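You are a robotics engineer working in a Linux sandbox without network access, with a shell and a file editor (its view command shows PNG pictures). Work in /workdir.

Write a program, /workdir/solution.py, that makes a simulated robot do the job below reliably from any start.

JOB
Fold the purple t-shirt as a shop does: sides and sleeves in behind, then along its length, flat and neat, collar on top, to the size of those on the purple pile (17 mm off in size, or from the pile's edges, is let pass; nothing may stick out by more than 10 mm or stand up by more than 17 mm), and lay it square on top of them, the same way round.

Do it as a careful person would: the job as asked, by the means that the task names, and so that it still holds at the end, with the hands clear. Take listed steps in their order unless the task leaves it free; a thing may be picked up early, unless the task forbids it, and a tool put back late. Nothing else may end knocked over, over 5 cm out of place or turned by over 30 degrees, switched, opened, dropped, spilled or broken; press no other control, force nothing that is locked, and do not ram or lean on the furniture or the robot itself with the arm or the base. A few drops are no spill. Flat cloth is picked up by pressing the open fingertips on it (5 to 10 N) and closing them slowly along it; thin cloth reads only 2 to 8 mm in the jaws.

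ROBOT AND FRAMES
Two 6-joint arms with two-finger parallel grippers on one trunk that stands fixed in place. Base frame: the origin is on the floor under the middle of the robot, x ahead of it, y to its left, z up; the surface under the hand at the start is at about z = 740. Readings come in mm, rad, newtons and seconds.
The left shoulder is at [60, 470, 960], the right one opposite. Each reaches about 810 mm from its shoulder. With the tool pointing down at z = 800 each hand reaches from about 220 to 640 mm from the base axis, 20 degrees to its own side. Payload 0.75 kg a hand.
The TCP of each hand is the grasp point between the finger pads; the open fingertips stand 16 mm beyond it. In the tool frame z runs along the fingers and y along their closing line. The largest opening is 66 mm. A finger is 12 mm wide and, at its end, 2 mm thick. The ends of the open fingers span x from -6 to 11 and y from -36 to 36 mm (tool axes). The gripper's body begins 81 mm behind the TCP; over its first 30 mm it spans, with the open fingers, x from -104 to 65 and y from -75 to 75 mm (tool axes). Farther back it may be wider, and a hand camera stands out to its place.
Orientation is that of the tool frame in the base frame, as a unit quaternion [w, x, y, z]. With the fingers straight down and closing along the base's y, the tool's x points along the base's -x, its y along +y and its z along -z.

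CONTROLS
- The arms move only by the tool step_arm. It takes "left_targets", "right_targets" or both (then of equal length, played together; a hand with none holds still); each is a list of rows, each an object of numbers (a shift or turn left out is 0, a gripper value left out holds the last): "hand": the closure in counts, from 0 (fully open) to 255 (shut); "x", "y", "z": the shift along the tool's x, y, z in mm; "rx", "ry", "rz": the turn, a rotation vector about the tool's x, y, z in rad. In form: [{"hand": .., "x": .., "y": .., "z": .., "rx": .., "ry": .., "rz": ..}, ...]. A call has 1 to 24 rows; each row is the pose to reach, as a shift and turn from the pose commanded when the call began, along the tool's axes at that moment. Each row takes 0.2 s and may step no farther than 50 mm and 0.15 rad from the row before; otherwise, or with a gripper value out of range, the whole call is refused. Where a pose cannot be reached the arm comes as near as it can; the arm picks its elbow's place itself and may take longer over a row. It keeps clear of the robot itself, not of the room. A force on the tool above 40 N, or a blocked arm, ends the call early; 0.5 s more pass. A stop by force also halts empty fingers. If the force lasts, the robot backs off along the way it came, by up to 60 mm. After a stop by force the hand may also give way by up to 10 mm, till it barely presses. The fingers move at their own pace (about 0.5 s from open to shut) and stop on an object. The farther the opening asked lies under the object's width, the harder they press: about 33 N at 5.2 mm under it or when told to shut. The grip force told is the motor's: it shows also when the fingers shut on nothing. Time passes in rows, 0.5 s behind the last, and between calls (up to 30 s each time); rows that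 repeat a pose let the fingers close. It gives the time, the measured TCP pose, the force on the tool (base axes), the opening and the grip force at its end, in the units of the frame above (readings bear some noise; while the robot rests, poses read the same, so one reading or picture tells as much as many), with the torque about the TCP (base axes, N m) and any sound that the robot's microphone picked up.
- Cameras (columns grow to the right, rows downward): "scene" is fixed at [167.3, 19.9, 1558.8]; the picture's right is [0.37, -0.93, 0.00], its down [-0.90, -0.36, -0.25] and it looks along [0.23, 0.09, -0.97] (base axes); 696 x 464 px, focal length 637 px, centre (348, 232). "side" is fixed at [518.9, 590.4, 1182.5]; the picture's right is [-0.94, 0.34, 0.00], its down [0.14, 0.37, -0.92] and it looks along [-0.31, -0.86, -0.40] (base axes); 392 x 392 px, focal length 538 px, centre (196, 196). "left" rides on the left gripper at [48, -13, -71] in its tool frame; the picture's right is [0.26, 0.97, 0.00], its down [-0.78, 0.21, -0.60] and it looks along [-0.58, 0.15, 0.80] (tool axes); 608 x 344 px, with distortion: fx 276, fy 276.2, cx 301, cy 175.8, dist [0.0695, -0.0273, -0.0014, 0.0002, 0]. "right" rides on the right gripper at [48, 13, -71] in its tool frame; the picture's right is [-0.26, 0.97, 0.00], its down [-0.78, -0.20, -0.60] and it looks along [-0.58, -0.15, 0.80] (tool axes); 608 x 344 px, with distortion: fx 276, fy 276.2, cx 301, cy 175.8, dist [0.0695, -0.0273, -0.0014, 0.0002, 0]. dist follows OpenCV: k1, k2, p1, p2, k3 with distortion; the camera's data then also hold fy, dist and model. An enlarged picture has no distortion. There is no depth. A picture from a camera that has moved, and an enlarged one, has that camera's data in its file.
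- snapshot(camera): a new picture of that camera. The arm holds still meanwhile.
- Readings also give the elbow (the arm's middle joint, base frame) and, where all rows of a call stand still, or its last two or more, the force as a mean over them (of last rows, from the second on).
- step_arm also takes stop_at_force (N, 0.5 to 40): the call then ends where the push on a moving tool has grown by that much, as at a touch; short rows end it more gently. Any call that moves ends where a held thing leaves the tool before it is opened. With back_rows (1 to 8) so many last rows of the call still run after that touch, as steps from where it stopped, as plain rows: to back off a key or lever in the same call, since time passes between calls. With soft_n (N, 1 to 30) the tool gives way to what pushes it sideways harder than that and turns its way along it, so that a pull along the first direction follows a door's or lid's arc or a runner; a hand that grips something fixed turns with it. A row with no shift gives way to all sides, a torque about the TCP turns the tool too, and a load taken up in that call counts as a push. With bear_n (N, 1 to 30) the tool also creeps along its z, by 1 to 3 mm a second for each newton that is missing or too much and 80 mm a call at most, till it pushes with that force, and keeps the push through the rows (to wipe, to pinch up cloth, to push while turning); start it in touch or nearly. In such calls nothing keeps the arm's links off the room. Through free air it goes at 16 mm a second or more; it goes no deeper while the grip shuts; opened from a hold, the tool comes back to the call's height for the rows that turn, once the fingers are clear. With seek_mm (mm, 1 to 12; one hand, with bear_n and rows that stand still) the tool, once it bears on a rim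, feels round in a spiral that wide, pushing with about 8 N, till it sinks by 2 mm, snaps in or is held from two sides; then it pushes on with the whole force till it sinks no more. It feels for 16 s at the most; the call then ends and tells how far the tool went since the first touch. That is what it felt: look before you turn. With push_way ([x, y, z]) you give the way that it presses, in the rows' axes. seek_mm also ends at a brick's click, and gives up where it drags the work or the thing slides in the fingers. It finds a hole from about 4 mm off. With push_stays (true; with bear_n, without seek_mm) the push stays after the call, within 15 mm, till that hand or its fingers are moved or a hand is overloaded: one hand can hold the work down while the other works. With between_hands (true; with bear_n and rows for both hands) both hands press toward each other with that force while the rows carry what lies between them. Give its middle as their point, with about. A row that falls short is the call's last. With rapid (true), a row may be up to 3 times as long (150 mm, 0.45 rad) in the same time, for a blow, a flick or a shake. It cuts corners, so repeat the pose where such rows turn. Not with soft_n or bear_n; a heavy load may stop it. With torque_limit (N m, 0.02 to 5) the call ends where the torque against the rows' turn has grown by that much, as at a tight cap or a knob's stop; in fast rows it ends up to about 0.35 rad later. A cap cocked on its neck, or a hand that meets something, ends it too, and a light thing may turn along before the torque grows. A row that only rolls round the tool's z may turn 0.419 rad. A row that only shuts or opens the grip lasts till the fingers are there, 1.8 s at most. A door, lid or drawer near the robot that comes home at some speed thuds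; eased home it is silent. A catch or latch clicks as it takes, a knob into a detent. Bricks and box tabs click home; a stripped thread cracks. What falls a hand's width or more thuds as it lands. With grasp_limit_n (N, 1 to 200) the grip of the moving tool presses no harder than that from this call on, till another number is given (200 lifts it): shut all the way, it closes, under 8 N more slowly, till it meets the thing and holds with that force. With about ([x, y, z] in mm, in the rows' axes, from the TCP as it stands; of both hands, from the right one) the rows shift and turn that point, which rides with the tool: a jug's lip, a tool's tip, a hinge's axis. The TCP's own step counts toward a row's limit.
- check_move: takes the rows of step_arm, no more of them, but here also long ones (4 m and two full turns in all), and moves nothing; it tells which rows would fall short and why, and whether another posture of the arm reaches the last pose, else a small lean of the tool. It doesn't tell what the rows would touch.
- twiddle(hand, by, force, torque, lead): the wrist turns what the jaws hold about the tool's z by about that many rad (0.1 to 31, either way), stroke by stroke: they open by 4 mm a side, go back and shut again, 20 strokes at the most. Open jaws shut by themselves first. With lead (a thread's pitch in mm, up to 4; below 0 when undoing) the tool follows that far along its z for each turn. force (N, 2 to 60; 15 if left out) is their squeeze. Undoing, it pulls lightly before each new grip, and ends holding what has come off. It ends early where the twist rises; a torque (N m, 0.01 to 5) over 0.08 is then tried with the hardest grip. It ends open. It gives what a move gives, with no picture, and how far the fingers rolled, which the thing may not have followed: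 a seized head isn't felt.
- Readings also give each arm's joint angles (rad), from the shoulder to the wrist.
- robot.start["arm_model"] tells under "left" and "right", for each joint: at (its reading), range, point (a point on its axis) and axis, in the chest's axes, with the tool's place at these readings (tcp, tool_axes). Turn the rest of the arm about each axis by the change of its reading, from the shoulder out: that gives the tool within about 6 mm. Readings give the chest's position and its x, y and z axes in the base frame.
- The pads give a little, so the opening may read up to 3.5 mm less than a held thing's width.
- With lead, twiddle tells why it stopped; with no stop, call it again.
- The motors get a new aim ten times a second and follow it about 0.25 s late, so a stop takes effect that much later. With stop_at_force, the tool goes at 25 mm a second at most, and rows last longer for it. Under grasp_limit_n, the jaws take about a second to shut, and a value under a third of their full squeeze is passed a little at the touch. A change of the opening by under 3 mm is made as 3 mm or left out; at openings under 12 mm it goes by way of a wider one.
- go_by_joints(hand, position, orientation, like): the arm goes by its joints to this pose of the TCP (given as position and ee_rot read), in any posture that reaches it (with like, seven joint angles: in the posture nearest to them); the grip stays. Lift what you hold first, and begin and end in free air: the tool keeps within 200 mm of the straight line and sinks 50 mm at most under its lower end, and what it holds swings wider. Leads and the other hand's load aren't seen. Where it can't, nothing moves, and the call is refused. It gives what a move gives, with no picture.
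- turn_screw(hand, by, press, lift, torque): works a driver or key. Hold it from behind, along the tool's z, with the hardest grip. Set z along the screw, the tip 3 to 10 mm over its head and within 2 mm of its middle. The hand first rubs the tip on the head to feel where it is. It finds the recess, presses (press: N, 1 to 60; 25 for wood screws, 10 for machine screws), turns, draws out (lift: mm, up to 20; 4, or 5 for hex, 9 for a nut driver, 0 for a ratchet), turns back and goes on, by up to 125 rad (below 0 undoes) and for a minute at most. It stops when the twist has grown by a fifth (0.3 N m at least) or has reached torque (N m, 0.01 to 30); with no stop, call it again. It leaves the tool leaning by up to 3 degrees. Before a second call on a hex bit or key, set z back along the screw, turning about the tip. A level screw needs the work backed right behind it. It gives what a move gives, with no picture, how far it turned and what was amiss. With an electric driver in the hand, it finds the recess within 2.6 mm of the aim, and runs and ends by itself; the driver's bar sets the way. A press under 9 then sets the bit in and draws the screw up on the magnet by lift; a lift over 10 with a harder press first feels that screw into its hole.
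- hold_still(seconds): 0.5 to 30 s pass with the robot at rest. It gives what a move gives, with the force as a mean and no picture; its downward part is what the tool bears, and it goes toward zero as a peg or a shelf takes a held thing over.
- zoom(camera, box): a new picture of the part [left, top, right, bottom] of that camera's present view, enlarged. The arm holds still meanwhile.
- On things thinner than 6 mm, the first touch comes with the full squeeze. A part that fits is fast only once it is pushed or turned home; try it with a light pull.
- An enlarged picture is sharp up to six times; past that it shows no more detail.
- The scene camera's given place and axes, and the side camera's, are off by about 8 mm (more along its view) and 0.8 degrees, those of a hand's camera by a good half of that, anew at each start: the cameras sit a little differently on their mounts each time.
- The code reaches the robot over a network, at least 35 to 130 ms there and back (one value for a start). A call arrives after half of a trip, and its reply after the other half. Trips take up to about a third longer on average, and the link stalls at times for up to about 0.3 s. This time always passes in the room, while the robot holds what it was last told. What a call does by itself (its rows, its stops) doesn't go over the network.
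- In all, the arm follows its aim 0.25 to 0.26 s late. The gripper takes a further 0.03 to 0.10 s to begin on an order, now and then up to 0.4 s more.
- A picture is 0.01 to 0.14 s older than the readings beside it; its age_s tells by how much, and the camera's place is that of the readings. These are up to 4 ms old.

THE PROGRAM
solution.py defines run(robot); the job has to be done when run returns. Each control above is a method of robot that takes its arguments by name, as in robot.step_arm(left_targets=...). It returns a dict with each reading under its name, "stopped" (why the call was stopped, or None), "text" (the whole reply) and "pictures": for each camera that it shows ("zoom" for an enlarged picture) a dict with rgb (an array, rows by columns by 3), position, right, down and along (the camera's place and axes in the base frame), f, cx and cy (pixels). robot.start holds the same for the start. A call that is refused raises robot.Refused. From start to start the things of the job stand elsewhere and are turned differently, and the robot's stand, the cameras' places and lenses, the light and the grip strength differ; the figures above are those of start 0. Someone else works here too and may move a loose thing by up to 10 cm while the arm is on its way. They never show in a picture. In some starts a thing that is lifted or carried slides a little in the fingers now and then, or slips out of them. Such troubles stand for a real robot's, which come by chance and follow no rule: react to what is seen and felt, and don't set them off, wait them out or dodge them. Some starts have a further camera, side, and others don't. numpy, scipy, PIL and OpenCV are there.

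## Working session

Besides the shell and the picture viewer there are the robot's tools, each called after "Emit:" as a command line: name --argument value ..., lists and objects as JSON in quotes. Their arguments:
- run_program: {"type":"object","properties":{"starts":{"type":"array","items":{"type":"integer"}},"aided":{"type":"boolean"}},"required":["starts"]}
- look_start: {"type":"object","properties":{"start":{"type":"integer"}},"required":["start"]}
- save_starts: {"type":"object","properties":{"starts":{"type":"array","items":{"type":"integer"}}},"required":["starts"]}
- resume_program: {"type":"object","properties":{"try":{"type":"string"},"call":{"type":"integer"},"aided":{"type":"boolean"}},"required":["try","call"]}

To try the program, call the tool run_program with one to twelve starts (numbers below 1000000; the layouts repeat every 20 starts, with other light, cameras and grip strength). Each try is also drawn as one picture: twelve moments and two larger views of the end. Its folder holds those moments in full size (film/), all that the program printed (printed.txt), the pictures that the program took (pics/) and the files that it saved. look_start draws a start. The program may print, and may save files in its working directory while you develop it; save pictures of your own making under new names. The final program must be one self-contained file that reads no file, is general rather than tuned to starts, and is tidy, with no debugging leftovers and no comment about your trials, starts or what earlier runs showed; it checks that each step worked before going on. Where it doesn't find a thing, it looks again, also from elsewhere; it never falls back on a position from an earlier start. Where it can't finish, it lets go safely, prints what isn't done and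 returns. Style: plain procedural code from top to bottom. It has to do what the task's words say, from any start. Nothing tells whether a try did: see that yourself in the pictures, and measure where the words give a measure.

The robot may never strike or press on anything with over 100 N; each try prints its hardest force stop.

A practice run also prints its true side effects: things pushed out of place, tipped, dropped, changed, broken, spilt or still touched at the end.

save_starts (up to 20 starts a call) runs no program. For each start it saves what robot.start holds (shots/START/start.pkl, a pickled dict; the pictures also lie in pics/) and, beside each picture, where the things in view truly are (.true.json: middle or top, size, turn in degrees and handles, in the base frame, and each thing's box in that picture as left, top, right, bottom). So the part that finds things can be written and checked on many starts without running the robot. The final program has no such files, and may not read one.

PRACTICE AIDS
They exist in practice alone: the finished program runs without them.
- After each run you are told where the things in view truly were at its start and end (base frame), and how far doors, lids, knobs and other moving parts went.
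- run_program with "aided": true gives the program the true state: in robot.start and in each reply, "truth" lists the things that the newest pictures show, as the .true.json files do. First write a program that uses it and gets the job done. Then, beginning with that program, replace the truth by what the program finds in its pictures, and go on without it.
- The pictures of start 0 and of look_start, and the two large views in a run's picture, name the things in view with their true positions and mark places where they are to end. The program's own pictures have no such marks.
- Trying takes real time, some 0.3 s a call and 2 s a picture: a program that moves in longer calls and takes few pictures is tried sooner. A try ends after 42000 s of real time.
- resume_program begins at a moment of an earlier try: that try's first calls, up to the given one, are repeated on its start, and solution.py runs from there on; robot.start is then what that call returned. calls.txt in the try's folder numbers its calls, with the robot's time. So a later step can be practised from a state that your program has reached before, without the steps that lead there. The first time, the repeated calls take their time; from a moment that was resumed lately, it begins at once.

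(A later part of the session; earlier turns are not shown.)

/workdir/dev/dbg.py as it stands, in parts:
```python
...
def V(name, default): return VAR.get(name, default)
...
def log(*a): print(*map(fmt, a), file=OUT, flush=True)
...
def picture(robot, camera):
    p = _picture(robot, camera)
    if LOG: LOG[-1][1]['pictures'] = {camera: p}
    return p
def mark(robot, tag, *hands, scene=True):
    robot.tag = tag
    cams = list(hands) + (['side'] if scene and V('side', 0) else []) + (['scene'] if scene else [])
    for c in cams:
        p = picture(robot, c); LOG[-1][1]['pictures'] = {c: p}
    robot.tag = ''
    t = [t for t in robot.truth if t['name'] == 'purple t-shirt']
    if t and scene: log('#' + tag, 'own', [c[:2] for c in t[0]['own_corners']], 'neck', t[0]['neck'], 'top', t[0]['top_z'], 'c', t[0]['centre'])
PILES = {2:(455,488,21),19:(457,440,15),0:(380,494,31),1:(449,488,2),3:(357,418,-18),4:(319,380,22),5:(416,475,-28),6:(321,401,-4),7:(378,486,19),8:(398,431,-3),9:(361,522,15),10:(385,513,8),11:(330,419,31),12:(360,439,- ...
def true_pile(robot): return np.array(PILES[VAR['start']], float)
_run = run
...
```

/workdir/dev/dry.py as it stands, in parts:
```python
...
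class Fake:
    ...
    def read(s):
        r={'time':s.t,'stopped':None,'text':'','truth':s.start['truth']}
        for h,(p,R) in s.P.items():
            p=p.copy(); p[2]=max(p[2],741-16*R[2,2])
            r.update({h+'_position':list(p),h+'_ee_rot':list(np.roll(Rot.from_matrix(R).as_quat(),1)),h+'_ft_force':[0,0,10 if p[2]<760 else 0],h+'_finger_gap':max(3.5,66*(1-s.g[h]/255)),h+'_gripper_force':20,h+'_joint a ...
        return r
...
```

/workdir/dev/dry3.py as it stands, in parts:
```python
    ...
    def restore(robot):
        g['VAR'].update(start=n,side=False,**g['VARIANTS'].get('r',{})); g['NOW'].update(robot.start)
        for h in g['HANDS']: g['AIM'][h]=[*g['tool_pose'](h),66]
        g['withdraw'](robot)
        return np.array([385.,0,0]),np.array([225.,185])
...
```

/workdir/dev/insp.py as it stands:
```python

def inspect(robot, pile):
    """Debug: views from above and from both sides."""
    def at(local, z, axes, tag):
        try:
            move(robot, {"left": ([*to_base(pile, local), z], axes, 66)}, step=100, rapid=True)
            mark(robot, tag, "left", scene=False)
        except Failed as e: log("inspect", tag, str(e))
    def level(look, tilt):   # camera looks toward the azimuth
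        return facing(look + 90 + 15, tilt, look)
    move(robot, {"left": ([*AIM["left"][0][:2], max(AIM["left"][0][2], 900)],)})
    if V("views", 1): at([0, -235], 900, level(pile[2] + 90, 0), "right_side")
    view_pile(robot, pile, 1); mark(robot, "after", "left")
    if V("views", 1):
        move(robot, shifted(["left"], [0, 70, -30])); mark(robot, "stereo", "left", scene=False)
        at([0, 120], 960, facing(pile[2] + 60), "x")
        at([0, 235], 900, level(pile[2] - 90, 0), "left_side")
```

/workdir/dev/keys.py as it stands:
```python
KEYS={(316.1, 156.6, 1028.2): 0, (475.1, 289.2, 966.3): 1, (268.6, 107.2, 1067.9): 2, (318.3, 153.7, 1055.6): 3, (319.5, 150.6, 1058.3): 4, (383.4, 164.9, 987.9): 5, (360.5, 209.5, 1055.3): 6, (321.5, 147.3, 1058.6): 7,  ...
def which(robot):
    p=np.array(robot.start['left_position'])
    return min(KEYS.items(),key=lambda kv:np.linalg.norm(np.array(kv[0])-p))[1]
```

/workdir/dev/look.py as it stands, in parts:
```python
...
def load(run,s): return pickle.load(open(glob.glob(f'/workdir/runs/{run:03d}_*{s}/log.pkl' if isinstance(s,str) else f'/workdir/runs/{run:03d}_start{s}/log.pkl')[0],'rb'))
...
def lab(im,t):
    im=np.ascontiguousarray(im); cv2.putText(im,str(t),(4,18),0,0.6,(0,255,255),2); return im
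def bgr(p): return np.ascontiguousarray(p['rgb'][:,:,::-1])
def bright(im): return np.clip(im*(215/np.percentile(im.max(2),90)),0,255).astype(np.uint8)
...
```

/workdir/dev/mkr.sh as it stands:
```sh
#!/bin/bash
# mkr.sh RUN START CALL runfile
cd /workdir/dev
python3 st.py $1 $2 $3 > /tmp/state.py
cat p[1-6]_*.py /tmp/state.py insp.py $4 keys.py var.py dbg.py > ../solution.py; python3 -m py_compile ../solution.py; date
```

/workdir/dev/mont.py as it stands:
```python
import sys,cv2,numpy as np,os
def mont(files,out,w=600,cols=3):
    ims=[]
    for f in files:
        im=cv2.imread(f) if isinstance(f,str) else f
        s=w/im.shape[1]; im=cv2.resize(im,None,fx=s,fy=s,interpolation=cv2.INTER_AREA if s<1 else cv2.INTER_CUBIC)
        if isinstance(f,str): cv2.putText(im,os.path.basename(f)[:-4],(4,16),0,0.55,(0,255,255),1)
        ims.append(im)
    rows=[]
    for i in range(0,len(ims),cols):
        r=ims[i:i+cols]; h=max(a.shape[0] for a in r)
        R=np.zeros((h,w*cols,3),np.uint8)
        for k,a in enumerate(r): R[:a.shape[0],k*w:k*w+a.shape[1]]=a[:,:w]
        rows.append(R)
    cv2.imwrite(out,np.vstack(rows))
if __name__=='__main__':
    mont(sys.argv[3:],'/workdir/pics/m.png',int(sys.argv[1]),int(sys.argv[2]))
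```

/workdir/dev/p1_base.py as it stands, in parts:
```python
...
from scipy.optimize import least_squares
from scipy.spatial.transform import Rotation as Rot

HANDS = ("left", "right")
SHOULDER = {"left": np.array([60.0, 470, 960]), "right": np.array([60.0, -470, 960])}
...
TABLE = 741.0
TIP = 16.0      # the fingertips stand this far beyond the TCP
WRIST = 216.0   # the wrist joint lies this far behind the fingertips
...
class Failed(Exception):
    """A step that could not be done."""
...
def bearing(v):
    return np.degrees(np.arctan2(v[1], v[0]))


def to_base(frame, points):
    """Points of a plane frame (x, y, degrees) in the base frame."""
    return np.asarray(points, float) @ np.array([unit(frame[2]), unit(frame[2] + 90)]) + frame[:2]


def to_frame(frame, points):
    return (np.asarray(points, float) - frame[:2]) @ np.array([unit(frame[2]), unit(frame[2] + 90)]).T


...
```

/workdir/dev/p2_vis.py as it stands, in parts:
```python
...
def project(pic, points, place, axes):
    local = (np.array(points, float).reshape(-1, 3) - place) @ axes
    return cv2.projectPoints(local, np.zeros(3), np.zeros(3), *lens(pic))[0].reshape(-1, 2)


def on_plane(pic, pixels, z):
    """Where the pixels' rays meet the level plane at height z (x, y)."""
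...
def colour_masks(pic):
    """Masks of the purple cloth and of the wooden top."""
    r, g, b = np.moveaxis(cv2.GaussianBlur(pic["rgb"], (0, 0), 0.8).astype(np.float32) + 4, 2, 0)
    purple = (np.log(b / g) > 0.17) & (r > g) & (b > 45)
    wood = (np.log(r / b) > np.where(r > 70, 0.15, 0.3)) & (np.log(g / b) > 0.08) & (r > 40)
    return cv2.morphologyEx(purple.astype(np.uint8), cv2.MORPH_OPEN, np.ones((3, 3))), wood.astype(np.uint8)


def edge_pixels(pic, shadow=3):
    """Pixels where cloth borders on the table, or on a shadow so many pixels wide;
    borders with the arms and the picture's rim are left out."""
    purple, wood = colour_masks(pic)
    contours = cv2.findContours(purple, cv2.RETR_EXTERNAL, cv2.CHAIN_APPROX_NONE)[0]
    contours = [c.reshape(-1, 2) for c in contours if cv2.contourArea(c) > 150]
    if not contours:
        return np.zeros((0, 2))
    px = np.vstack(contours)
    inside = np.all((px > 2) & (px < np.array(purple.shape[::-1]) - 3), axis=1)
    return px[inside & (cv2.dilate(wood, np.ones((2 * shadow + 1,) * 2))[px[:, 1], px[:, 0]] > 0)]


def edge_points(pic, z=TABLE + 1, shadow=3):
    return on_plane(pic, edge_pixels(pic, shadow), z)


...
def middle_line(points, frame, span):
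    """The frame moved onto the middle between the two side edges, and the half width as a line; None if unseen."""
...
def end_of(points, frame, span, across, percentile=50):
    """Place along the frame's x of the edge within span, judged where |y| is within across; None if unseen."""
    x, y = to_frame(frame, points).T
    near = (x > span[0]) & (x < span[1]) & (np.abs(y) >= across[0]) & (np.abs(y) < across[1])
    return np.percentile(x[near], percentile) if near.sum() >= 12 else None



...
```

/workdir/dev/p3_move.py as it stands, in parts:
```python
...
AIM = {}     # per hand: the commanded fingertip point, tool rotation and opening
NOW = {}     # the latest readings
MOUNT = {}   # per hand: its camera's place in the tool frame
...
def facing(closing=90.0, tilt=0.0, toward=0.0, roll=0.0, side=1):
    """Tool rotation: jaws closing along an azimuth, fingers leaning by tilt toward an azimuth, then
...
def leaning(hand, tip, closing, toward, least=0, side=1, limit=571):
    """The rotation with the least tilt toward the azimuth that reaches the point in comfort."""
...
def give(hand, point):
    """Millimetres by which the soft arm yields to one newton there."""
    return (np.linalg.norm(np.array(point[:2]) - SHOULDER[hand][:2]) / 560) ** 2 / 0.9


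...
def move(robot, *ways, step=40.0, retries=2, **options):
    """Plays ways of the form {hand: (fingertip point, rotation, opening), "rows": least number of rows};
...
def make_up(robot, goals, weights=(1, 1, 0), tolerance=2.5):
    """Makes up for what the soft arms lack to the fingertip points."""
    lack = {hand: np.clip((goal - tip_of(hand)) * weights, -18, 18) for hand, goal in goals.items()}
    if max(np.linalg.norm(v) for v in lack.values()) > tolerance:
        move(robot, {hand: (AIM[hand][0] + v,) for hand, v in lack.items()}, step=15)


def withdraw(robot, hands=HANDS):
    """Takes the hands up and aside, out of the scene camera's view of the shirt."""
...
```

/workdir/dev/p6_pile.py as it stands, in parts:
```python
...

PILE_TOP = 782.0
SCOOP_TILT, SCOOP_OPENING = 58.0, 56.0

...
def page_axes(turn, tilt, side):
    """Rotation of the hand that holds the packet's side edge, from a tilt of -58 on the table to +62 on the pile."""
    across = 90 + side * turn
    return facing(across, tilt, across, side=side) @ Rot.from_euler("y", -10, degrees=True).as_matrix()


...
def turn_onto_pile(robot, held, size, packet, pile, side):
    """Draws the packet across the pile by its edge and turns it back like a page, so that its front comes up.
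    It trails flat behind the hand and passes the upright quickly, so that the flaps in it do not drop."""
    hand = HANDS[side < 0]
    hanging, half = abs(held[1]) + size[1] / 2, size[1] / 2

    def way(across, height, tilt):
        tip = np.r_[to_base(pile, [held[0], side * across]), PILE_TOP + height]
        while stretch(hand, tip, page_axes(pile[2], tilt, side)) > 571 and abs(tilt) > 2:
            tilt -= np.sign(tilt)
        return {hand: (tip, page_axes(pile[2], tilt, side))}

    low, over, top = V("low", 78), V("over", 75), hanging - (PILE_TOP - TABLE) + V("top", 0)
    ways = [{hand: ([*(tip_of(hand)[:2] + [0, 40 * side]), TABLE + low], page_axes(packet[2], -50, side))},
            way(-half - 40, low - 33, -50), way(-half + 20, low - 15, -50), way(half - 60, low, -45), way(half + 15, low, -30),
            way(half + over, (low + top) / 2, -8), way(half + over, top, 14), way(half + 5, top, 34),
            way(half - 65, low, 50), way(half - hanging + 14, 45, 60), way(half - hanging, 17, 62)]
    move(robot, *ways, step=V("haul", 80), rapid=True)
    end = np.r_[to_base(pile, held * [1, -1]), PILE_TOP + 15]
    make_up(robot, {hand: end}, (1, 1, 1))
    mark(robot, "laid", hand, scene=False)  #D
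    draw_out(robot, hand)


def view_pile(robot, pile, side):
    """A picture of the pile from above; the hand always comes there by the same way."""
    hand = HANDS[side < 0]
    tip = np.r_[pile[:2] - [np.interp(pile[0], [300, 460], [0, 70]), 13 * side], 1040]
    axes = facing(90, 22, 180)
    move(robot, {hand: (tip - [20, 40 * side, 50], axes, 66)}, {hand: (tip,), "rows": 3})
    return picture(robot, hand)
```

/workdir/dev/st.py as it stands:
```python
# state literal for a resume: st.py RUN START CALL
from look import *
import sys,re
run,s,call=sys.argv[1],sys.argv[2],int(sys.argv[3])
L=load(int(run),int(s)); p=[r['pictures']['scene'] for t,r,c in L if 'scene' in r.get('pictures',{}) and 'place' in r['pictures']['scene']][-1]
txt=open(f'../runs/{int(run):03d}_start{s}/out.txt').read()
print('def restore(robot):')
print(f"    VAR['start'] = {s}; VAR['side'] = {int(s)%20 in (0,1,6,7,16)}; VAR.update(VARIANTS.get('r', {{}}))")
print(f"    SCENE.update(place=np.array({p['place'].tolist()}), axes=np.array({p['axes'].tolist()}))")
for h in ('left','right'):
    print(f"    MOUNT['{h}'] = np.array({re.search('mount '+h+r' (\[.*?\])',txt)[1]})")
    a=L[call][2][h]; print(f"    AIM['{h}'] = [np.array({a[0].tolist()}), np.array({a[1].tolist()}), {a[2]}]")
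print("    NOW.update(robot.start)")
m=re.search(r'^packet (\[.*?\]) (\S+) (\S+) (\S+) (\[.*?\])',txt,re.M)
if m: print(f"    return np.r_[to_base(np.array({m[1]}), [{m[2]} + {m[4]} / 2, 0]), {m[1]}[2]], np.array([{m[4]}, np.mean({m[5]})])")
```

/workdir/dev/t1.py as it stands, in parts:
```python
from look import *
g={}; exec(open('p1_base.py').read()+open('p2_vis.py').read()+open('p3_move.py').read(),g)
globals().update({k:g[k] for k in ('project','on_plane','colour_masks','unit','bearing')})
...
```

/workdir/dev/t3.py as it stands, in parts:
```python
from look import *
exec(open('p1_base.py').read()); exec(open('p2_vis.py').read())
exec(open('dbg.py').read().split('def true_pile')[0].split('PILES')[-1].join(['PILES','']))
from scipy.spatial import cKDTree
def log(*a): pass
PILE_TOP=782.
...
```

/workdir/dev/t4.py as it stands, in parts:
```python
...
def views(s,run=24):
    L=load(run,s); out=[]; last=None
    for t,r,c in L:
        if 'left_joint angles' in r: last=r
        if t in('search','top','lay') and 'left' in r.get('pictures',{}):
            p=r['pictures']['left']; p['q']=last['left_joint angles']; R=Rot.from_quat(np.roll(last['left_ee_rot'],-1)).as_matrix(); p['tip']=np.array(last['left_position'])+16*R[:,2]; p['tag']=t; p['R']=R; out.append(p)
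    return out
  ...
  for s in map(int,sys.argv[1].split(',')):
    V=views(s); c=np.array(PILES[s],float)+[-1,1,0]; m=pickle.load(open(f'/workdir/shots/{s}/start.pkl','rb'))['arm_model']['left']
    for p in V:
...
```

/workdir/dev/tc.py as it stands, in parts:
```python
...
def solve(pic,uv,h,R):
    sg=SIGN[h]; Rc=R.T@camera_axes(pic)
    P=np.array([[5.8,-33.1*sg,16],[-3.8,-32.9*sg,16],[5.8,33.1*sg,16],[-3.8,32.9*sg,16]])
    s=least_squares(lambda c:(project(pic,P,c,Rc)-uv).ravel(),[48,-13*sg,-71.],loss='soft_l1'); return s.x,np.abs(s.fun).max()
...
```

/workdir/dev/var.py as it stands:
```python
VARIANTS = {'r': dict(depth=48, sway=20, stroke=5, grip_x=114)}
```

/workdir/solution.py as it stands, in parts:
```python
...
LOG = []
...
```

```bash
cd /workdir/dev; cat > p6_look.py <<'EOF'


# ---------------------------------------------------------------- finding the pile

PILE_TOP = 782.0
PILE_EDGE = 774.0   # height of the rounded edges of the pile's top shirt
MODEL = {}          # per hand: the arm's model
OFFSETS = {}        # per hand: how far its joints and its camera's mount are turned from their readings


def posture(hand, angles):
    """The joints' axes (directions and points), the fingertip point and the tool rotation at these joint readings."""
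    model = MODEL[hand]
    turn, shift, lines = np.array(NOW["chest axes"], float).T, np.array(NOW["chest position"], float), []
    for axis, point, at, angle in zip(model["axis"], model["point"], model["at"], angles):
        axis, point = turn @ axis / max(np.linalg.norm(axis), 1e-9), turn @ point + shift
        lines.append((axis, point))
        step = Rot.from_rotvec(axis * (angle - at)).as_matrix()
        turn, shift = step @ turn, point + step @ (shift - point)
    axes = turn @ np.array(model["tool_axes"]).T
    directions, points = np.moveaxis(lines, 0, 1)
    tip = turn @ model["tcp"] + shift + TIP * axes[:, 2]
    return dict(tip=tip, tool=axes, turns=directions, shifts=np.cross(directions, tip - points))


def aim_for(hand, tip, axes):
    """The pose to command so that the fingers truly come to this one."""
    angles = np.array(NOW[hand + "_joint angles"], float)
    for _ in range(15):
        arm = posture(hand, angles)
        miss = np.r_[tip - arm["tip"], WRIST * Rot.from_matrix(axes @ arm["tool"].T).as_rotvec()]
        effect = np.c_[arm["shifts"], WRIST * arm["turns"]]
        step = np.linalg.solve(effect @ effect.T + 400 * np.eye(7), effect @ miss)
        angles += step / max(1, np.abs(step).max() / 0.35)
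    offsets = OFFSETS[hand][:7]
    return tip - offsets @ arm["shifts"], Rot.from_rotvec(-offsets @ arm["turns"]).as_matrix() @ axes


def corrected(pic, offsets):
    """The hand camera's picture with the place and axes that follow from the offsets."""
    turn = Rot.from_rotvec(offsets[:7] @ pic["turns"] + pic["axes"] @ offsets[7:]).as_matrix()
    place = pic["tip"] + offsets[:7] @ pic["shifts"] + turn @ (pic["place"] - pic["tip"])
    return {**pic, "place": place, "axes": turn @ pic["axes"]}


def pile_in(pic, side):
    """The largest patch of cloth on that side that has the size of a folded shirt:
    the pixels of its outline and print, and its rough frame. None if there is none."""
    purple, wood = colour_masks(pic)
    _, labels, stats, _ = cv2.connectedComponentsWithStats(purple)
    for label in 1 + np.argsort(-stats[1:, 4])[:4]:
        contours = cv2.findContours((labels == label).astype(np.uint8), cv2.RETR_LIST, cv2.CHAIN_APPROX_NONE)[0]
        px = np.vstack(contours).reshape(-1, 2)
        middle, size, turn = cv2.minAreaRect(on_plane(pic, px, PILE_EDGE).astype(np.float32))
        if side * middle[1] > 250 and 130 < min(size) and max(size) < 300:
            return on_table_border(px, wood, 2), np.r_[middle, (turn + 45) % 90 - 45]
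    return None


def measure_packet(points, frame):
    """Frame (middle and direction of the collar) and size of a folded shirt from its edge points; None if unseen."""
    for _ in range(2):
        seen = middle_line(points, frame, (-85, 70))
        if seen is None:
            return None
        frame, half = seen
        fold, collar = end_of(points, frame, (-150, -95), (0, 65), 35), end_of(points, frame, (70, 150), (0, 85), 95)
        if fold is None or collar is None:
            return None
        middle = (fold + collar) / 2
        frame = np.r_[to_base(frame, [middle, 0]), frame[2]]
    return frame, np.array([collar - fold, 2 * np.polyval(half, middle)])


def look_at(robot, place, side, toward=180, tilt=25, height=320):
    """A picture from the hand on that side, taken from nearly straight above the place."""
    hand = HANDS[side < 0]
    axes = facing(toward - 105, tilt, toward, side=side)
    sight = axes @ [-0.49, 0.125 * side, 0.87]
    lead = sight[:2] / -sight[2] * height
    lead *= min(1, 75 / np.linalg.norm(lead))
    tip = np.r_[place[:2] - lead, PILE_TOP + height] - axes @ (MOUNT[hand] - [0, 0, TIP])
    move(robot, {hand: (tip, axes, 66)})
    return {**picture(robot, hand), **posture(hand, NOW[hand + "_joint angles"])}


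def fit_offsets(pics, piles):
    """The offsets with which the pictures, taken in unlike postures, agree on the pile."""
    spread = np.radians([0.01, 1, 0.01, 1, 2.5, 2.5, 2.5, 0.4, 0.4, 0.4])
    box = np.array([(-100, -85), (-100, 85), (100, 85), (100, -85)])
    boxes = [project(pic, np.c_[to_base(frame, box), [PILE_EDGE] * 4], pic["place"], pic["axes"])
             for pic, (_, frame) in zip(pics, piles)]

    def roughly(x):
        places = np.array([on_plane(corrected(pic, x * spread), px, PILE_EDGE) for pic, px in zip(pics, boxes)])
        return np.r_[(places - places.mean(0)).ravel() / 4, x]

    def finely(x):
        first, *others = [on_plane(corrected(pic, x * spread), px, PILE_EDGE + 2) for pic, (px, _) in zip(pics, piles)]
        tree = cKDTree(first)
        return np.r_[np.concatenate([tree.query(points[::max(1, len(points) // 150)])[0] for points in others]), 3 * x]

    x = least_squares(roughly, np.zeros(10), loss="soft_l1").x
    for scale in (5, 2):
        x = least_squares(finely, x, bounds=(-6, 6), loss="cauchy", f_scale=scale, max_nfev=25).x
    log("fit", np.degrees(x * spread), np.median(finely(x)[:-10]))  #D
    return x * spread


def measure_pile(pic, side):
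    """Frame and size of the pile in a picture from above; None if it is not wholly seen."""
    pic = corrected(pic, OFFSETS[HANDS[side < 0]])
    seen = pile_in(pic, side)
    return seen and measure_packet(on_plane(pic, seen[0], PILE_EDGE), seen[1])


def find_pile(robot):
    """Looks for the pile on both sides of the shirt, then from several postures, which also tells how far
    that hand truly is from its readings. Returns the pile's frame, its shirts' size and its side."""
    for side, x, y in ((1, 370, 455), (1, 440, 340), (1, 370, 600), (-1, 370, 455), (-1, 370, 340)):
        hand = HANDS[side < 0]
        pics = [look_at(robot, np.array([x, side * y]), side, tilt=22, height=365)]
        seen = pile_in(pics[0], side)
        if seen is not None:
            rough = seen[1]
            across = 90 + side * rough[2]
            for view in ((180, 25, 320), (across, 30, 290), (across, 58, 290), (across, 58, 230)):
                pics.append(look_at(robot, rough, side, *view))
            pics = [pic for pic in pics[1:] + pics[:1] if pile_in(pic, side)]
            OFFSETS[hand] = fit_offsets(pics, [pile_in(pic, side) for pic in pics])
            found = measure_pile(pics[0], side) if len(pics) > 3 else None
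            if found:
                log("pile", *found, len(pics))  #D
                withdraw(robot, [hand])
                return *found, side
        withdraw(robot, [hand])
    raise Failed("the pile was not found")
EOF
python3 - <<'EOF'
import re
s=open('p2_vis.py').read()
s=s.replace('''def edge_pixels(pic, shadow=3):
    """Pixels where cloth borders on the table, or on a shadow so many pixels wide;
    borders with the arms and the picture's rim are left out."""
''','''def on_table_border(px, wood, shadow):
    """Those pixels that border on the table, or on a shadow so many pixels wide, and not on the picture's rim."""
    inside = np.all((px > 2) & (px < np.array(wood.shape[::-1]) - 3), axis=1)
    return px[inside & (cv2.dilate(wood, np.ones((2 * shadow + 1,) * 2))[px[:, 1], px[:, 0]] > 0)]


def edge_pixels(pic):
    """Pixels of the cloth's outline; where an arm hides it, they are left out."""
''')
s=s.replace('''    if not contours:
        return np.zeros((0, 2))
    px = np.vstack(contours)
    inside = np.all((px > 2) & (px < np.array(purple.shape[::-1]) - 3), axis=1)
    return px[inside & (cv2.dilate(wood, np.ones((2 * shadow + 1,) * 2))[px[:, 1], px[:, 0]] > 0)]
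''','''    return on_table_border(np.vstack(contours), wood, 3) if contours else np.zeros((0, 2))
''')
s=s.replace('''def edge_points(pic, z=TABLE + 1, shadow=3):
    return on_plane(pic, edge_pixels(pic, shadow), z)''','''def edge_points(pic, z=TABLE + 1):
    return on_plane(pic, edge_pixels(pic), z)''')
open('p2_vis.py','w').write(s)
s=open('p1_base.py').read()
s=s.replace("from scipy.spatial.transform","from scipy.spatial import cKDTree\nfrom scipy.spatial.transform")
open('p1_base.py','w').write(s)
s=open('p6_pile.py').read()
s=s.replace("PILE_TOP = 782.0\n","")
s=s[:s.index("def view_pile")].rstrip()+"\n"
s=s.replace("        return {hand: (tip, page_axes(pile[2], tilt, side))}","        return {hand: aim_for(hand, tip, page_axes(pile[2], tilt, side))}")
s=s.replace("make_up(robot, {hand: end}, (1, 1, 1))","make_up(robot, {hand: aim_for(hand, end, AIM[hand][1])[0]}, (1, 1, 1))")
open('p6_pile.py','w').write(s)
s=open('insp.py').read()
s=s.replace('view_pile(robot, pile, 1); mark(robot, "after", "left")','look_at(robot, pile, 1); mark(robot, "after", "left")')
open('insp.py','w').write(s)
s=open('st.py').read()
s=s.replace('print("    NOW.update(robot.start)")','''print("    NOW.update(robot.start)")
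print("    MODEL.update(%r)"%pickle.load(open(f'/workdir/shots/{int(s)%20}/start.pkl','rb'))['arm_model'])''')
open('st.py','w').write(s)
s=open('dbg.py').read()
s=s.replace("'top', t[0]['top_z'], 'c', t[0]['centre'])","'top', t[0]['top_z'], 'c', t[0]['centre'], 'corners', [c[:2] for c in t[0]['corners']])")
s=s.replace("def true_pile","def top_z(robot): return [t['top_z'] for t in robot.truth if t['name'] == 'purple t-shirt']\ndef true_pile")
open('dbg.py','w').write(s)
EOF
cat > r2.py <<'EOF'
def profile(robot, packet, tag):
    axes = page_axes(packet[2] - 35, -58, 1)
    move(robot, {"left": ([*to_base(packet, [-20, 230]), 860], axes, 66)}, {"left": ([*to_base(packet, [-20, 230]), 790],)})
    mark(robot, tag, "left")
    r = robot.zoom(camera="side", box=[100, 130, 300, 330])
    withdraw(robot, ["left"])

def press(robot, packet, x, ys, newtons=8, opening=32):
    for y in ys:
        hand = HANDS[y < -30]
        spot = to_base(packet, [x, y])
        axes = leaning(hand, [*spot, TABLE], 90 + packet[2], bearing(spot - SHOULDER[hand][:2]))
        if np.linalg.norm(AIM[hand][0][:2] - spot) > 120: 
            withdraw(robot, [h for h in HANDS if h != hand and AIM[h][0][2] < 900]) if any(h != hand and AIM[h][0][2] < 900 for h in HANDS) else None
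            move(robot, {hand: ([*spot, 830], axes, opening)})
        move(robot, {hand: ([*spot, 790], axes, opening)}, {hand: ([*spot, TABLE + 6 - newtons * give(hand, spot)],), "rows": 3}, {"rows": 1})
        move(robot, {hand: ([*spot, 795],), "rows": 2})
        log("pressed", x, y, top_z(robot))
    withdraw(robot)

def run(robot):
    packet, made = restore(robot)
    profile(robot, packet, "p0")
    press(robot, packet, 9 - made[0] / 2, (68, 23, -23, -68))
    profile(robot, packet, "p1")
    press(robot, packet, made[0] / 2 - 40, (58, -58))
    profile(robot, packet, "p2")
    pile, size, side = find_pile(robot)
EOF
./mkr.sh 19 7 91 r2.py; grep -n "shadow" p*.py | head
```

```text
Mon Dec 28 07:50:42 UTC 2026
p2_vis.py:31:def on_table_border(px, wood, shadow):
p2_vis.py:32:    """Those pixels that border on the table, or on a shadow so many pixels wide, and not on the picture's rim."""
p2_vis.py:34:    return px[inside & (cv2.dilate(wood, np.ones((2 * shadow + 1,) * 2))[px[:, 1], px[:, 0]] > 0)]
```

```bash
cd /workdir/dev; python3 - <<'EOF'
s=open('r2.py').read()
s=s.replace('''    r = robot.zoom(camera="side", box=[100, 130, 300, 330])
    withdraw(robot, ["left"])
''','''    withdraw(robot, ["left"])
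    p = LOG[-2][1]["pictures"]["side"]; u, v = project(p, [*packet[:2], 755], p["place"], p["axes"])[0]
    robot.tag = tag; robot.zoom(camera="side", box=[int(max(0, u - 110)), int(max(0, v - 60)), int(min(392, u + 110)), int(min(392, v + 60))]); robot.tag = ""
''')
open('r2.py','w').write(s)
EOF
./mkr.sh 19 7 91 r2.py; cat > /tmp/d.py <<'EOF'
import sys,os,numpy as np
sys.path.insert(0,'/workdir/dev')
from dry import Fake
os.makedirs('/tmp/dry',exist_ok=True); os.chdir('/tmp/dry')
g={}; exec(compile(open('/workdir/solution.py').read(),'sol','exec'),g); g['DRY']=True
f=Fake(7); f.zoom=lambda **k:{}
def restore(robot):
    g['VAR'].update(start=7,side=True); g['NOW'].update(robot.start); g['MODEL'].update(robot.start['arm_model'])
    for h in g['HANDS']: g['AIM'][h]=[*g['tool_pose'](h),66]; g['MOUNT'][h]=np.array([48,-13*g['SIGN'][h],-71.])
    g['withdraw'](robot)
    return np.array([392.,1,1.8]),np.array([214.,185])
g['restore']=restore
g['pile_in']=lambda p,s:(np.random.rand(200,2)*200,np.array([378,486,19.]))
g['measure_packet']=lambda *a:(np.array([378,486,19.]),np.array([216,176.]))
g['run'](f); print(f.t,f.calls)
g['OFFSETS']['left']=np.radians([0,0,0,0,-4.5,0,0,0,0,0])
np.set_printoptions(precision=1,suppress=True)
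for tilt in (-58,-30,0,30,62):
    ax=g['page_axes'](19,tilt,1); t,a=g['aim_for']('left',np.array([378,486,830.]),ax); print(tilt,t-[378,486,830],np.degrees(g['Rot'].from_matrix(a@ax.T).as_rotvec()))
EOF
python3 /tmp/d.py
```

```text
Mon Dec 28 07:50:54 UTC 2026Traceback (most recent call last):
  File "/tmp/d.py", line 15, in <module>
    g['run'](f); print(f.t,f.calls)
    ~~~~~~~~^^^
  File "sol", line 1092, in run
  File "sol", line 1032, in run
  File "sol", line 1014, in profile
KeyError: 'side'
```

```bash
cd /workdir/dev; python3 - <<'EOF'
s=open('r2.py').read()
s=s.replace('p = LOG[-2][1]["pictures"]["side"];','p = picture(robot, "side");')
open('r2.py','w').write(s)
EOF
./mkr.sh 19 7 91 r2.py; python3 /tmp/d.py
```

```text
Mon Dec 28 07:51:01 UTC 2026
61.29999999999998 33
-58 [13.6  4.   5.7] [-1.4 -1.1  4.1]
-30 [ 8.9 -3.7  5.2] [-2.5 -1.1  3.6]
0 [-0.5 -9.7 -0.6] [-3.1 -0.   3.2]
30 [-9.4 -9.2 -5.7] [-2.9  0.9  3.3]
62 [-14.3  -5.6  -7. ] [-2.3  1.1  3.7]
```

Emit:
resume_program --try "019_start7" --call 91 --aided true

```text
start 7: the program ran to its end; ended at 149 s after 52 calls; force stops 0; side effects: none; picture: runs/026_start7/film.png
truly, at the start (base frame, mm): purple t-shirt middle [431.0, 20.0, 742.0], its own corners (two of the hem, then the upper outer ends) [[200.0, -147.0, 742.0], [200.0, 186.0, 742.0], [546.0, 272.0, 743.0], [546.0, -232.0, 743.0]], the middle of its top edge [634.0, 20.0, 742.0], 100% lying open; confetti tube middle [570.0, -474.0, 845.0], turned -95.0 degrees; folded purple t-shirt middle [378.0, 486.0, 771.0], turned -71.0 degrees
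truly, at the end (base frame, mm): purple t-shirt middle [376.0, 5.0, 751.0], its own corners (two of the hem, then the upper outer ends) [[485.0, -43.0, 746.0], [481.0, 42.0, 747.0], [402.0, -47.0, 756.0], [402.0, 53.0, 749.0]], the middle of its top edge [486.0, 0.0, 742.0], 27% lying open; folded purple t-shirt middle [378.0, 486.0, 771.0], turned -71.0 degrees; folded purple t-shirt middle [391.0, 485.0, 750.0], turned -73.0 degrees; confetti tube middle [570.0, -474.0, 845.0], turned -95.0 degrees
```

```bash
cd /workdir/dev; grep -v "^  t=" ../runs/026_start7/out.txt | cut -c1-220; grep "press" ../runs/026_start7/out.txt | grep "t=" | head -8 | cut -c1-150; python3 - <<'EOF'
from look import *
L=load(26,7); ims=[]
for tag in ('p0','p1','p2'):
    a=bgr(pics(L,tag,'left')[0]); z=bgr(pics(L,tag,'zoom')[0])
    ims+= [lab(bright(cv2.resize(a[0:200,120:520],(700,350),interpolation=cv2.INTER_CUBIC)),tag), bright(cv2.resize(z,(642,350)))]
cv2.imwrite('../pics/m.png',np.vstack([np.hstack(ims[i:i+2]) for i in (0,2,4)]))
EOF
```

```text
#p0 own [[490.0, -38.0], [483.0, 38.0], [408.0, -48.0], [404.0, 51.0]] neck [489.0, 1.0, 742.0] top 777.0 c [380.0, 3.0, 752.0] corners [[485.0, 92.0], [282.0, 89.0], [286.0, -90.0], [479.0, -89.0]]
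pressed -97.9 68.0 [776.0]
pressed -97.9 23.0 [775.0]
pressed -97.9 -23.0 [775.0]
pressed -97.9 -68.0 [775.0]
#p1 own [[486.0, -43.0], [481.0, 39.0], [403.0, -47.0], [403.0, 52.0]] neck [487.0, -1.0, 742.0] top 775.0 c [376.0, 4.0, 751.0] corners [[485.0, 91.0], [279.0, 91.0], [277.0, -83.0], [475.0, -91.0]]
pressed 66.9 58.0 [775.0]
pressed 66.9 -58.0 [775.0]
#p2 own [[485.0, -43.0], [481.0, 42.0], [402.0, -47.0], [402.0, 53.0]] neck [486.0, 0.0, 742.0] top 775.0 c [376.0, 5.0, 751.0] corners [[484.0, 92.0], [278.0, 92.0], [278.0, -84.0], [473.0, -90.0]]
fit [0.0, 1.7, 0.0, 0.2, -1.6, -1.1, -0.3, -0.4, 0.5, 0.1] 1.0
pile [373.2, 485.0, 21.1] [206.2, 169.1] 5.0
  t=94.1 _run_code>press | l [289.5, 69.8, 831.5] e=[-2.5, 3.4, 1.5] F=[-5, 9, 0] g=32.0
  t=95.7 _run_code>press | l [294.0, 62.6, 748.7] e=[2.0, -3.9, 7.8] F=[-1, 2, 9] g=32.0
  t=96.6 _run_code>press | l [289.8, 69.5, 784.1] e=[-2.1, 3.1, -10.9] F=[0, -1, -7] g=32.0
  t=98.4 _run_code>press | l [295.0, 21.5, 747.8] e=[1.6, 0.0, 8.0] F=[-5, 10, 9] g=32.0
  t=99.3 _run_code>press | l [291.9, 26.6, 783.3] e=[-1.4, 5.1, -11.7] F=[0, -2, -7] g=32.0
  t=101.0 _run_code>press | l [296.5, -25.4, 748.1] e=[1.7, -0.8, 9.6] F=[-4, 8, 8] g=31.7
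  t=102.0 _run_code>press | l [292.2, -18.1, 779.6] e=[-2.6, 6.4, -15.4] F=[3, -4, -7] g=32.0
  t=104.8 press>withdraw | l [278.6, 306.8, 950.4] e=[-1.4, -3.2, 0.4] F=[7, -5, 0] g=66.0
```

View /workdir/pics/m.png

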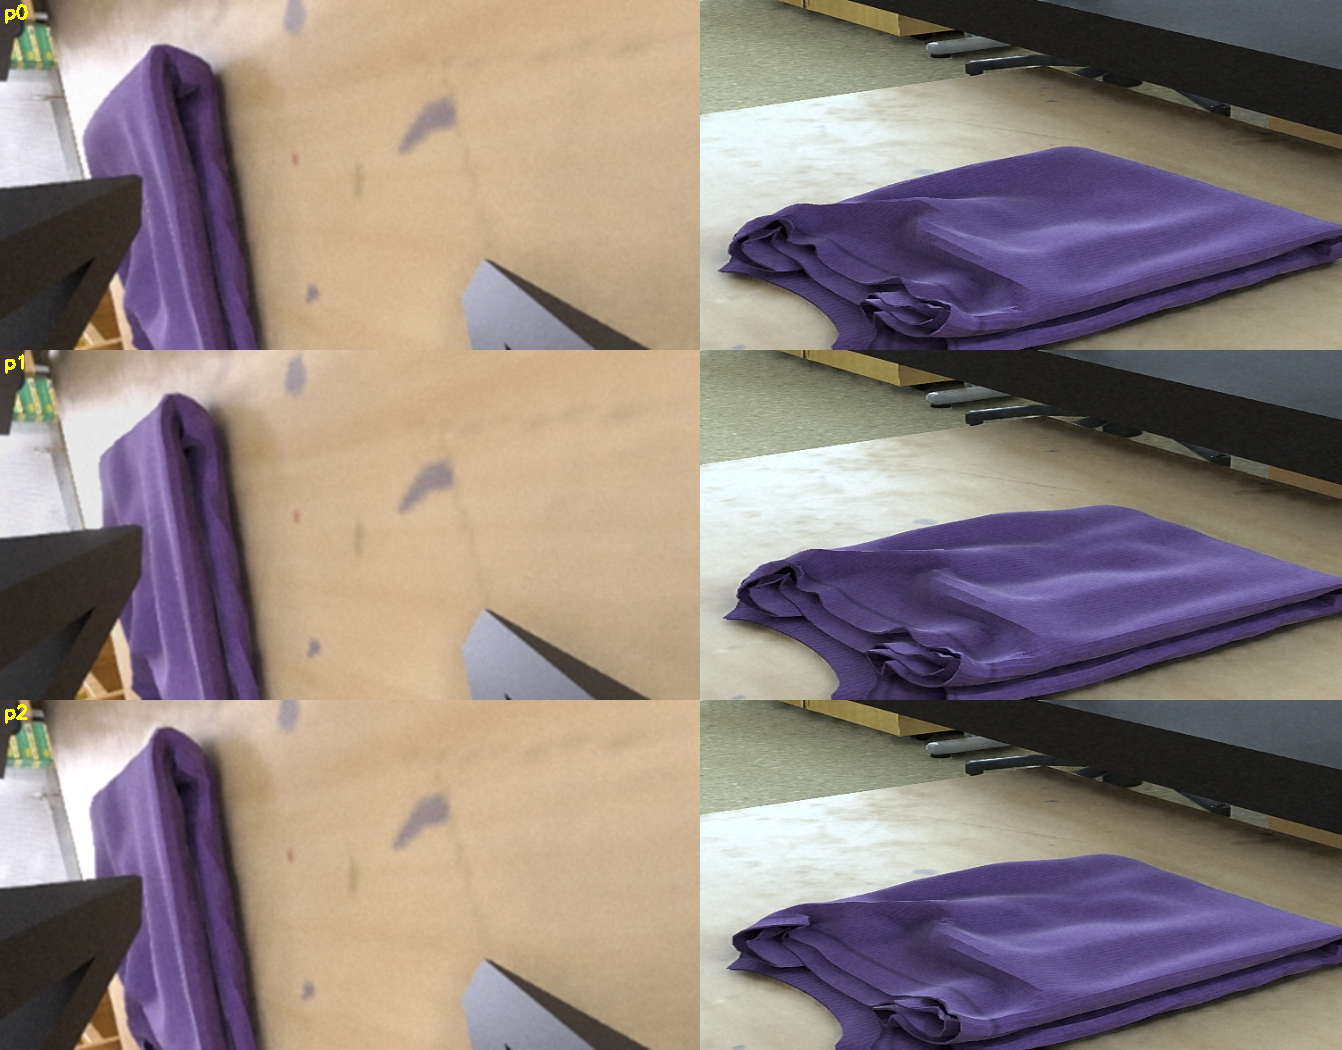

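```bash
cd /workdir/dev; python3 - <<'EOF'
s=open('p6_look.py').read()
s=s.replace('''        tree = cKDTree(first)
        return np.r_[np.concatenate([tree.query(points[::max(1, len(points) // 150)])[0] for points in others]), 3 * x]
''','''        apart = cKDTree(first).query(np.vstack([points[::max(1, len(points) // 150)] for points in others]))[0]
        return np.r_[apart * 100 / np.sqrt(first.var(0).sum()), 3 * x]
''')
open('p6_look.py','w').write(s)
EOF
cat > t7.py <<'EOF'
from t4 import *
from t4 import views as load_views
import re
exec(open('p3_move.py').read()); exec(open('p6_look.py').read())
def log(*a): global LL; LL=a
NOW.update({'chest position':[0,0,960],'chest axes':np.eye(3)})
def report(name,VV,c,q):
    e=fit_offsets(VV,[pile_in(p,1) for p in VV]); OFFSETS['left']=e
    f,size=measure_pile(VV[0],1); arm=posture('left',q); t=e[:7]@arm['shifts']
    print('  '+name.ljust(4),f' pile {f-c} size {size} tip {np.r_[to_frame(f,(arm["tip"]+t)[:2]),arm["tip"][2]+t[2]]} yaw {np.degrees(e[:7]@arm["turns"])[2]-(f-c)[2]:.1f}',LL[1],round(LL[2],1))
for s in map(int,sys.argv[1].split(',')):
    A=load_views(s,25); V=[p for p in A if p['tag']!='lay']; c=np.array(PILES[s],float); MODEL.update(pickle.load(open(f'/workdir/shots/{s}/start.pkl','rb'))['arm_model'])
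    for p in A: p.update(posture('left',p['q']))
    print(s)
    for name,idx in (('all',[1,0,2,3,6,7,8,9,10,11]),('5',[1,8,10,11,0]),('6',[1,3,8,10,11,0])): report(name,[V[i] for i in idx],c,A[-1]['q'])
    if s==7:
        L=load(26,7); W=[]
        for t,r,_ in L:
            if 'left_joint angles' in r: q=r['left_joint angles']
            if t=='look_at' and 'left' in r.get('pictures',{}) and 'place' in r['pictures']['left']: W.append({**r['pictures']['left'],**posture('left',q)})
        report('26',W[1:]+W[:1],c,A[-1]['q'])
EOF
python3 t7.py 2,4,6,7,16,3; python3 vi.py 23:7
```

```text
2
  all   pile [ 9.  11.6  2.8] size [217.9 176.9] tip [  2.5 -56.4 816.6] yaw -6.2 [ 0.  -0.8  0.  -0.3 -4.7 -1.4  1.1  0.9 -0.3 -0.2] 0.9
  5     pile [12.4  9.   3.8] size [219.1 178.1] tip [  1.2 -55.9 816.5] yaw -6.0 [ 0.  -0.1  0.  -1.9 -4.5 -0.7  2.4  1.1 -1.1 -0.1] 0.9
  6     pile [12.6 11.9  3.1] size [220.4 178.9] tip [  0.7 -57.3 819.4] yaw -6.3 [ 0.  -1.1 -0.  -0.7 -4.7 -1.4  1.5  1.1 -0.5 -0.1] 1.0
4
  all   pile [ -1.3 -12.3  -0.4] size [217.2 176.1] tip [-12.6 -41.8 805.2] yaw 3.8 [-0.  -0.3 -0.  -0.6  5.3  0.2 -1.5  0.6  1.   0.1] 0.9
  5     pile [ -2.5 -13.7  -0.5] size [216.5 175.6] tip [-11.8 -41.1 803. ] yaw 4.0 [-0.   0.3 -0.  -1.   5.5  0.5 -1.6  0.5  1.   0.1] 1.0
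  6     pile [ -3.6 -13.2  -0.6] size [216.2 175.3] tip [-11.5 -40.7 803.5] yaw 4.0 [-0.   0.1 -0.  -0.6  5.6  0.4 -1.8  0.4  1.2  0.1] 0.9
6
  all   pile [-5.  -2.8  0.5] size [216.7 176.2] tip [  2.1 -40.3 813.3] yaw 0.4 [-0.  -0.8  0.   0.5  0.7  0.7 -0.   0.6 -0.1 -0.1] 0.8
  5     pile [-6.3 -3.5  0.5] size [215.3 175.2] tip [  2.6 -39.1 810.6] yaw 0.6 [-0.  -0.1 -0.   0.2  0.9  0.8 -0.   0.5 -0.1 -0.1] 0.8
  6     pile [-7.  -2.9  0.5] size [215. 175.] tip [  2.9 -39.  810.8] yaw 0.5 [-0.  -0.2  0.   0.3  0.9  0.8 -0.   0.3 -0.1 -0. ] 0.8
7
  all   pile [5.8 5.2 2. ] size [217.6 176.9] tip [  1.  -55.5 811.4] yaw -4.5 [ 0.  -0.1 -0.  -0.7 -2.7 -0.5 -0.2  0.2 -0.2 -0.1] 0.8
  5     pile [9.3 4.7 2.5] size [219.8 178.7] tip [ -0.4 -56.5 813.4] yaw -4.6 [ 0.  -0.1  0.  -1.4 -2.8 -0.2  0.5  0.3 -0.8 -0.1] 0.9
  6     pile [5.4 5.6 1.9] size [217.  176.4] tip [  1.2 -55.5 810.9] yaw -4.6 [ 0.  -0.  -0.  -0.6 -2.8 -0.7 -0.4  0.1 -0.2 -0.1] 0.9
  26    pile [0.  0.8 2.3] size [210.8 172.5] tip [  1.9 -49.6 803.8] yaw -4.3 [ 0.   0.7  0.  -0.1 -2.  -1.   0.  -0.1  0.1  0.1] 1.1
16
  all   pile [ 4.5 -4.1  0.7] size [216.6 176. ] tip [ -3.4 -44.  802.4] yaw -1.6 [ 0.  -0.3  0.  -0.   1.  -1.6 -2.2  0.5  1.   0.1] 0.8
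  5     pile [ 5.6 -5.2  0.8] size [216.1 175.7] tip [ -3.4 -44.  800.3] yaw -1.5 [ 0.   0.4 -0.  -0.8  1.  -1.3 -1.9  0.5  0.6  0.1] 0.8
  6     pile [ 2.5 -4.7  0.7] size [215.4 175.1] tip [ -2.5 -43.2 800.7] yaw -1.5 [ 0.   0.1 -0.  -0.1  1.2 -1.4 -2.2  0.3  1.   0.1] 0.8
3
  all   pile [9.3 9.9 1.6] size [219.  178.5] tip [ 12.6 -63.8 811.2] yaw -7.5 [ 0.  -1.2 -0.   0.2 -4.5 -2.  -2.3  0.4  0.6  0.1] 0.8
  5     pile [10.   7.9  1.8] size [218.9 178.4] tip [ 12.5 -63.4 809.7] yaw -7.2 [ 0.  -0.5  0.  -0.6 -4.3 -1.6 -2.2  0.4  0.6  0.1] 0.8
  6     pile [8.  9.3 1.7] size [217.8 177.5] tip [ 12.8 -62.5 809.4] yaw -7.2 [ 0.  -0.7  0.  -0.  -4.4 -1.8 -2.   0.3  0.5  0.4] 0.7
23:7 own [[106, 95], [102, -41], [34, 49], [26, -47]] [788, 796, 787, 798] neck [102.  13.] 789.0 top 819.0 corners [[97, 110], [-98, 84], [-93, -93], [93, -86]]
```

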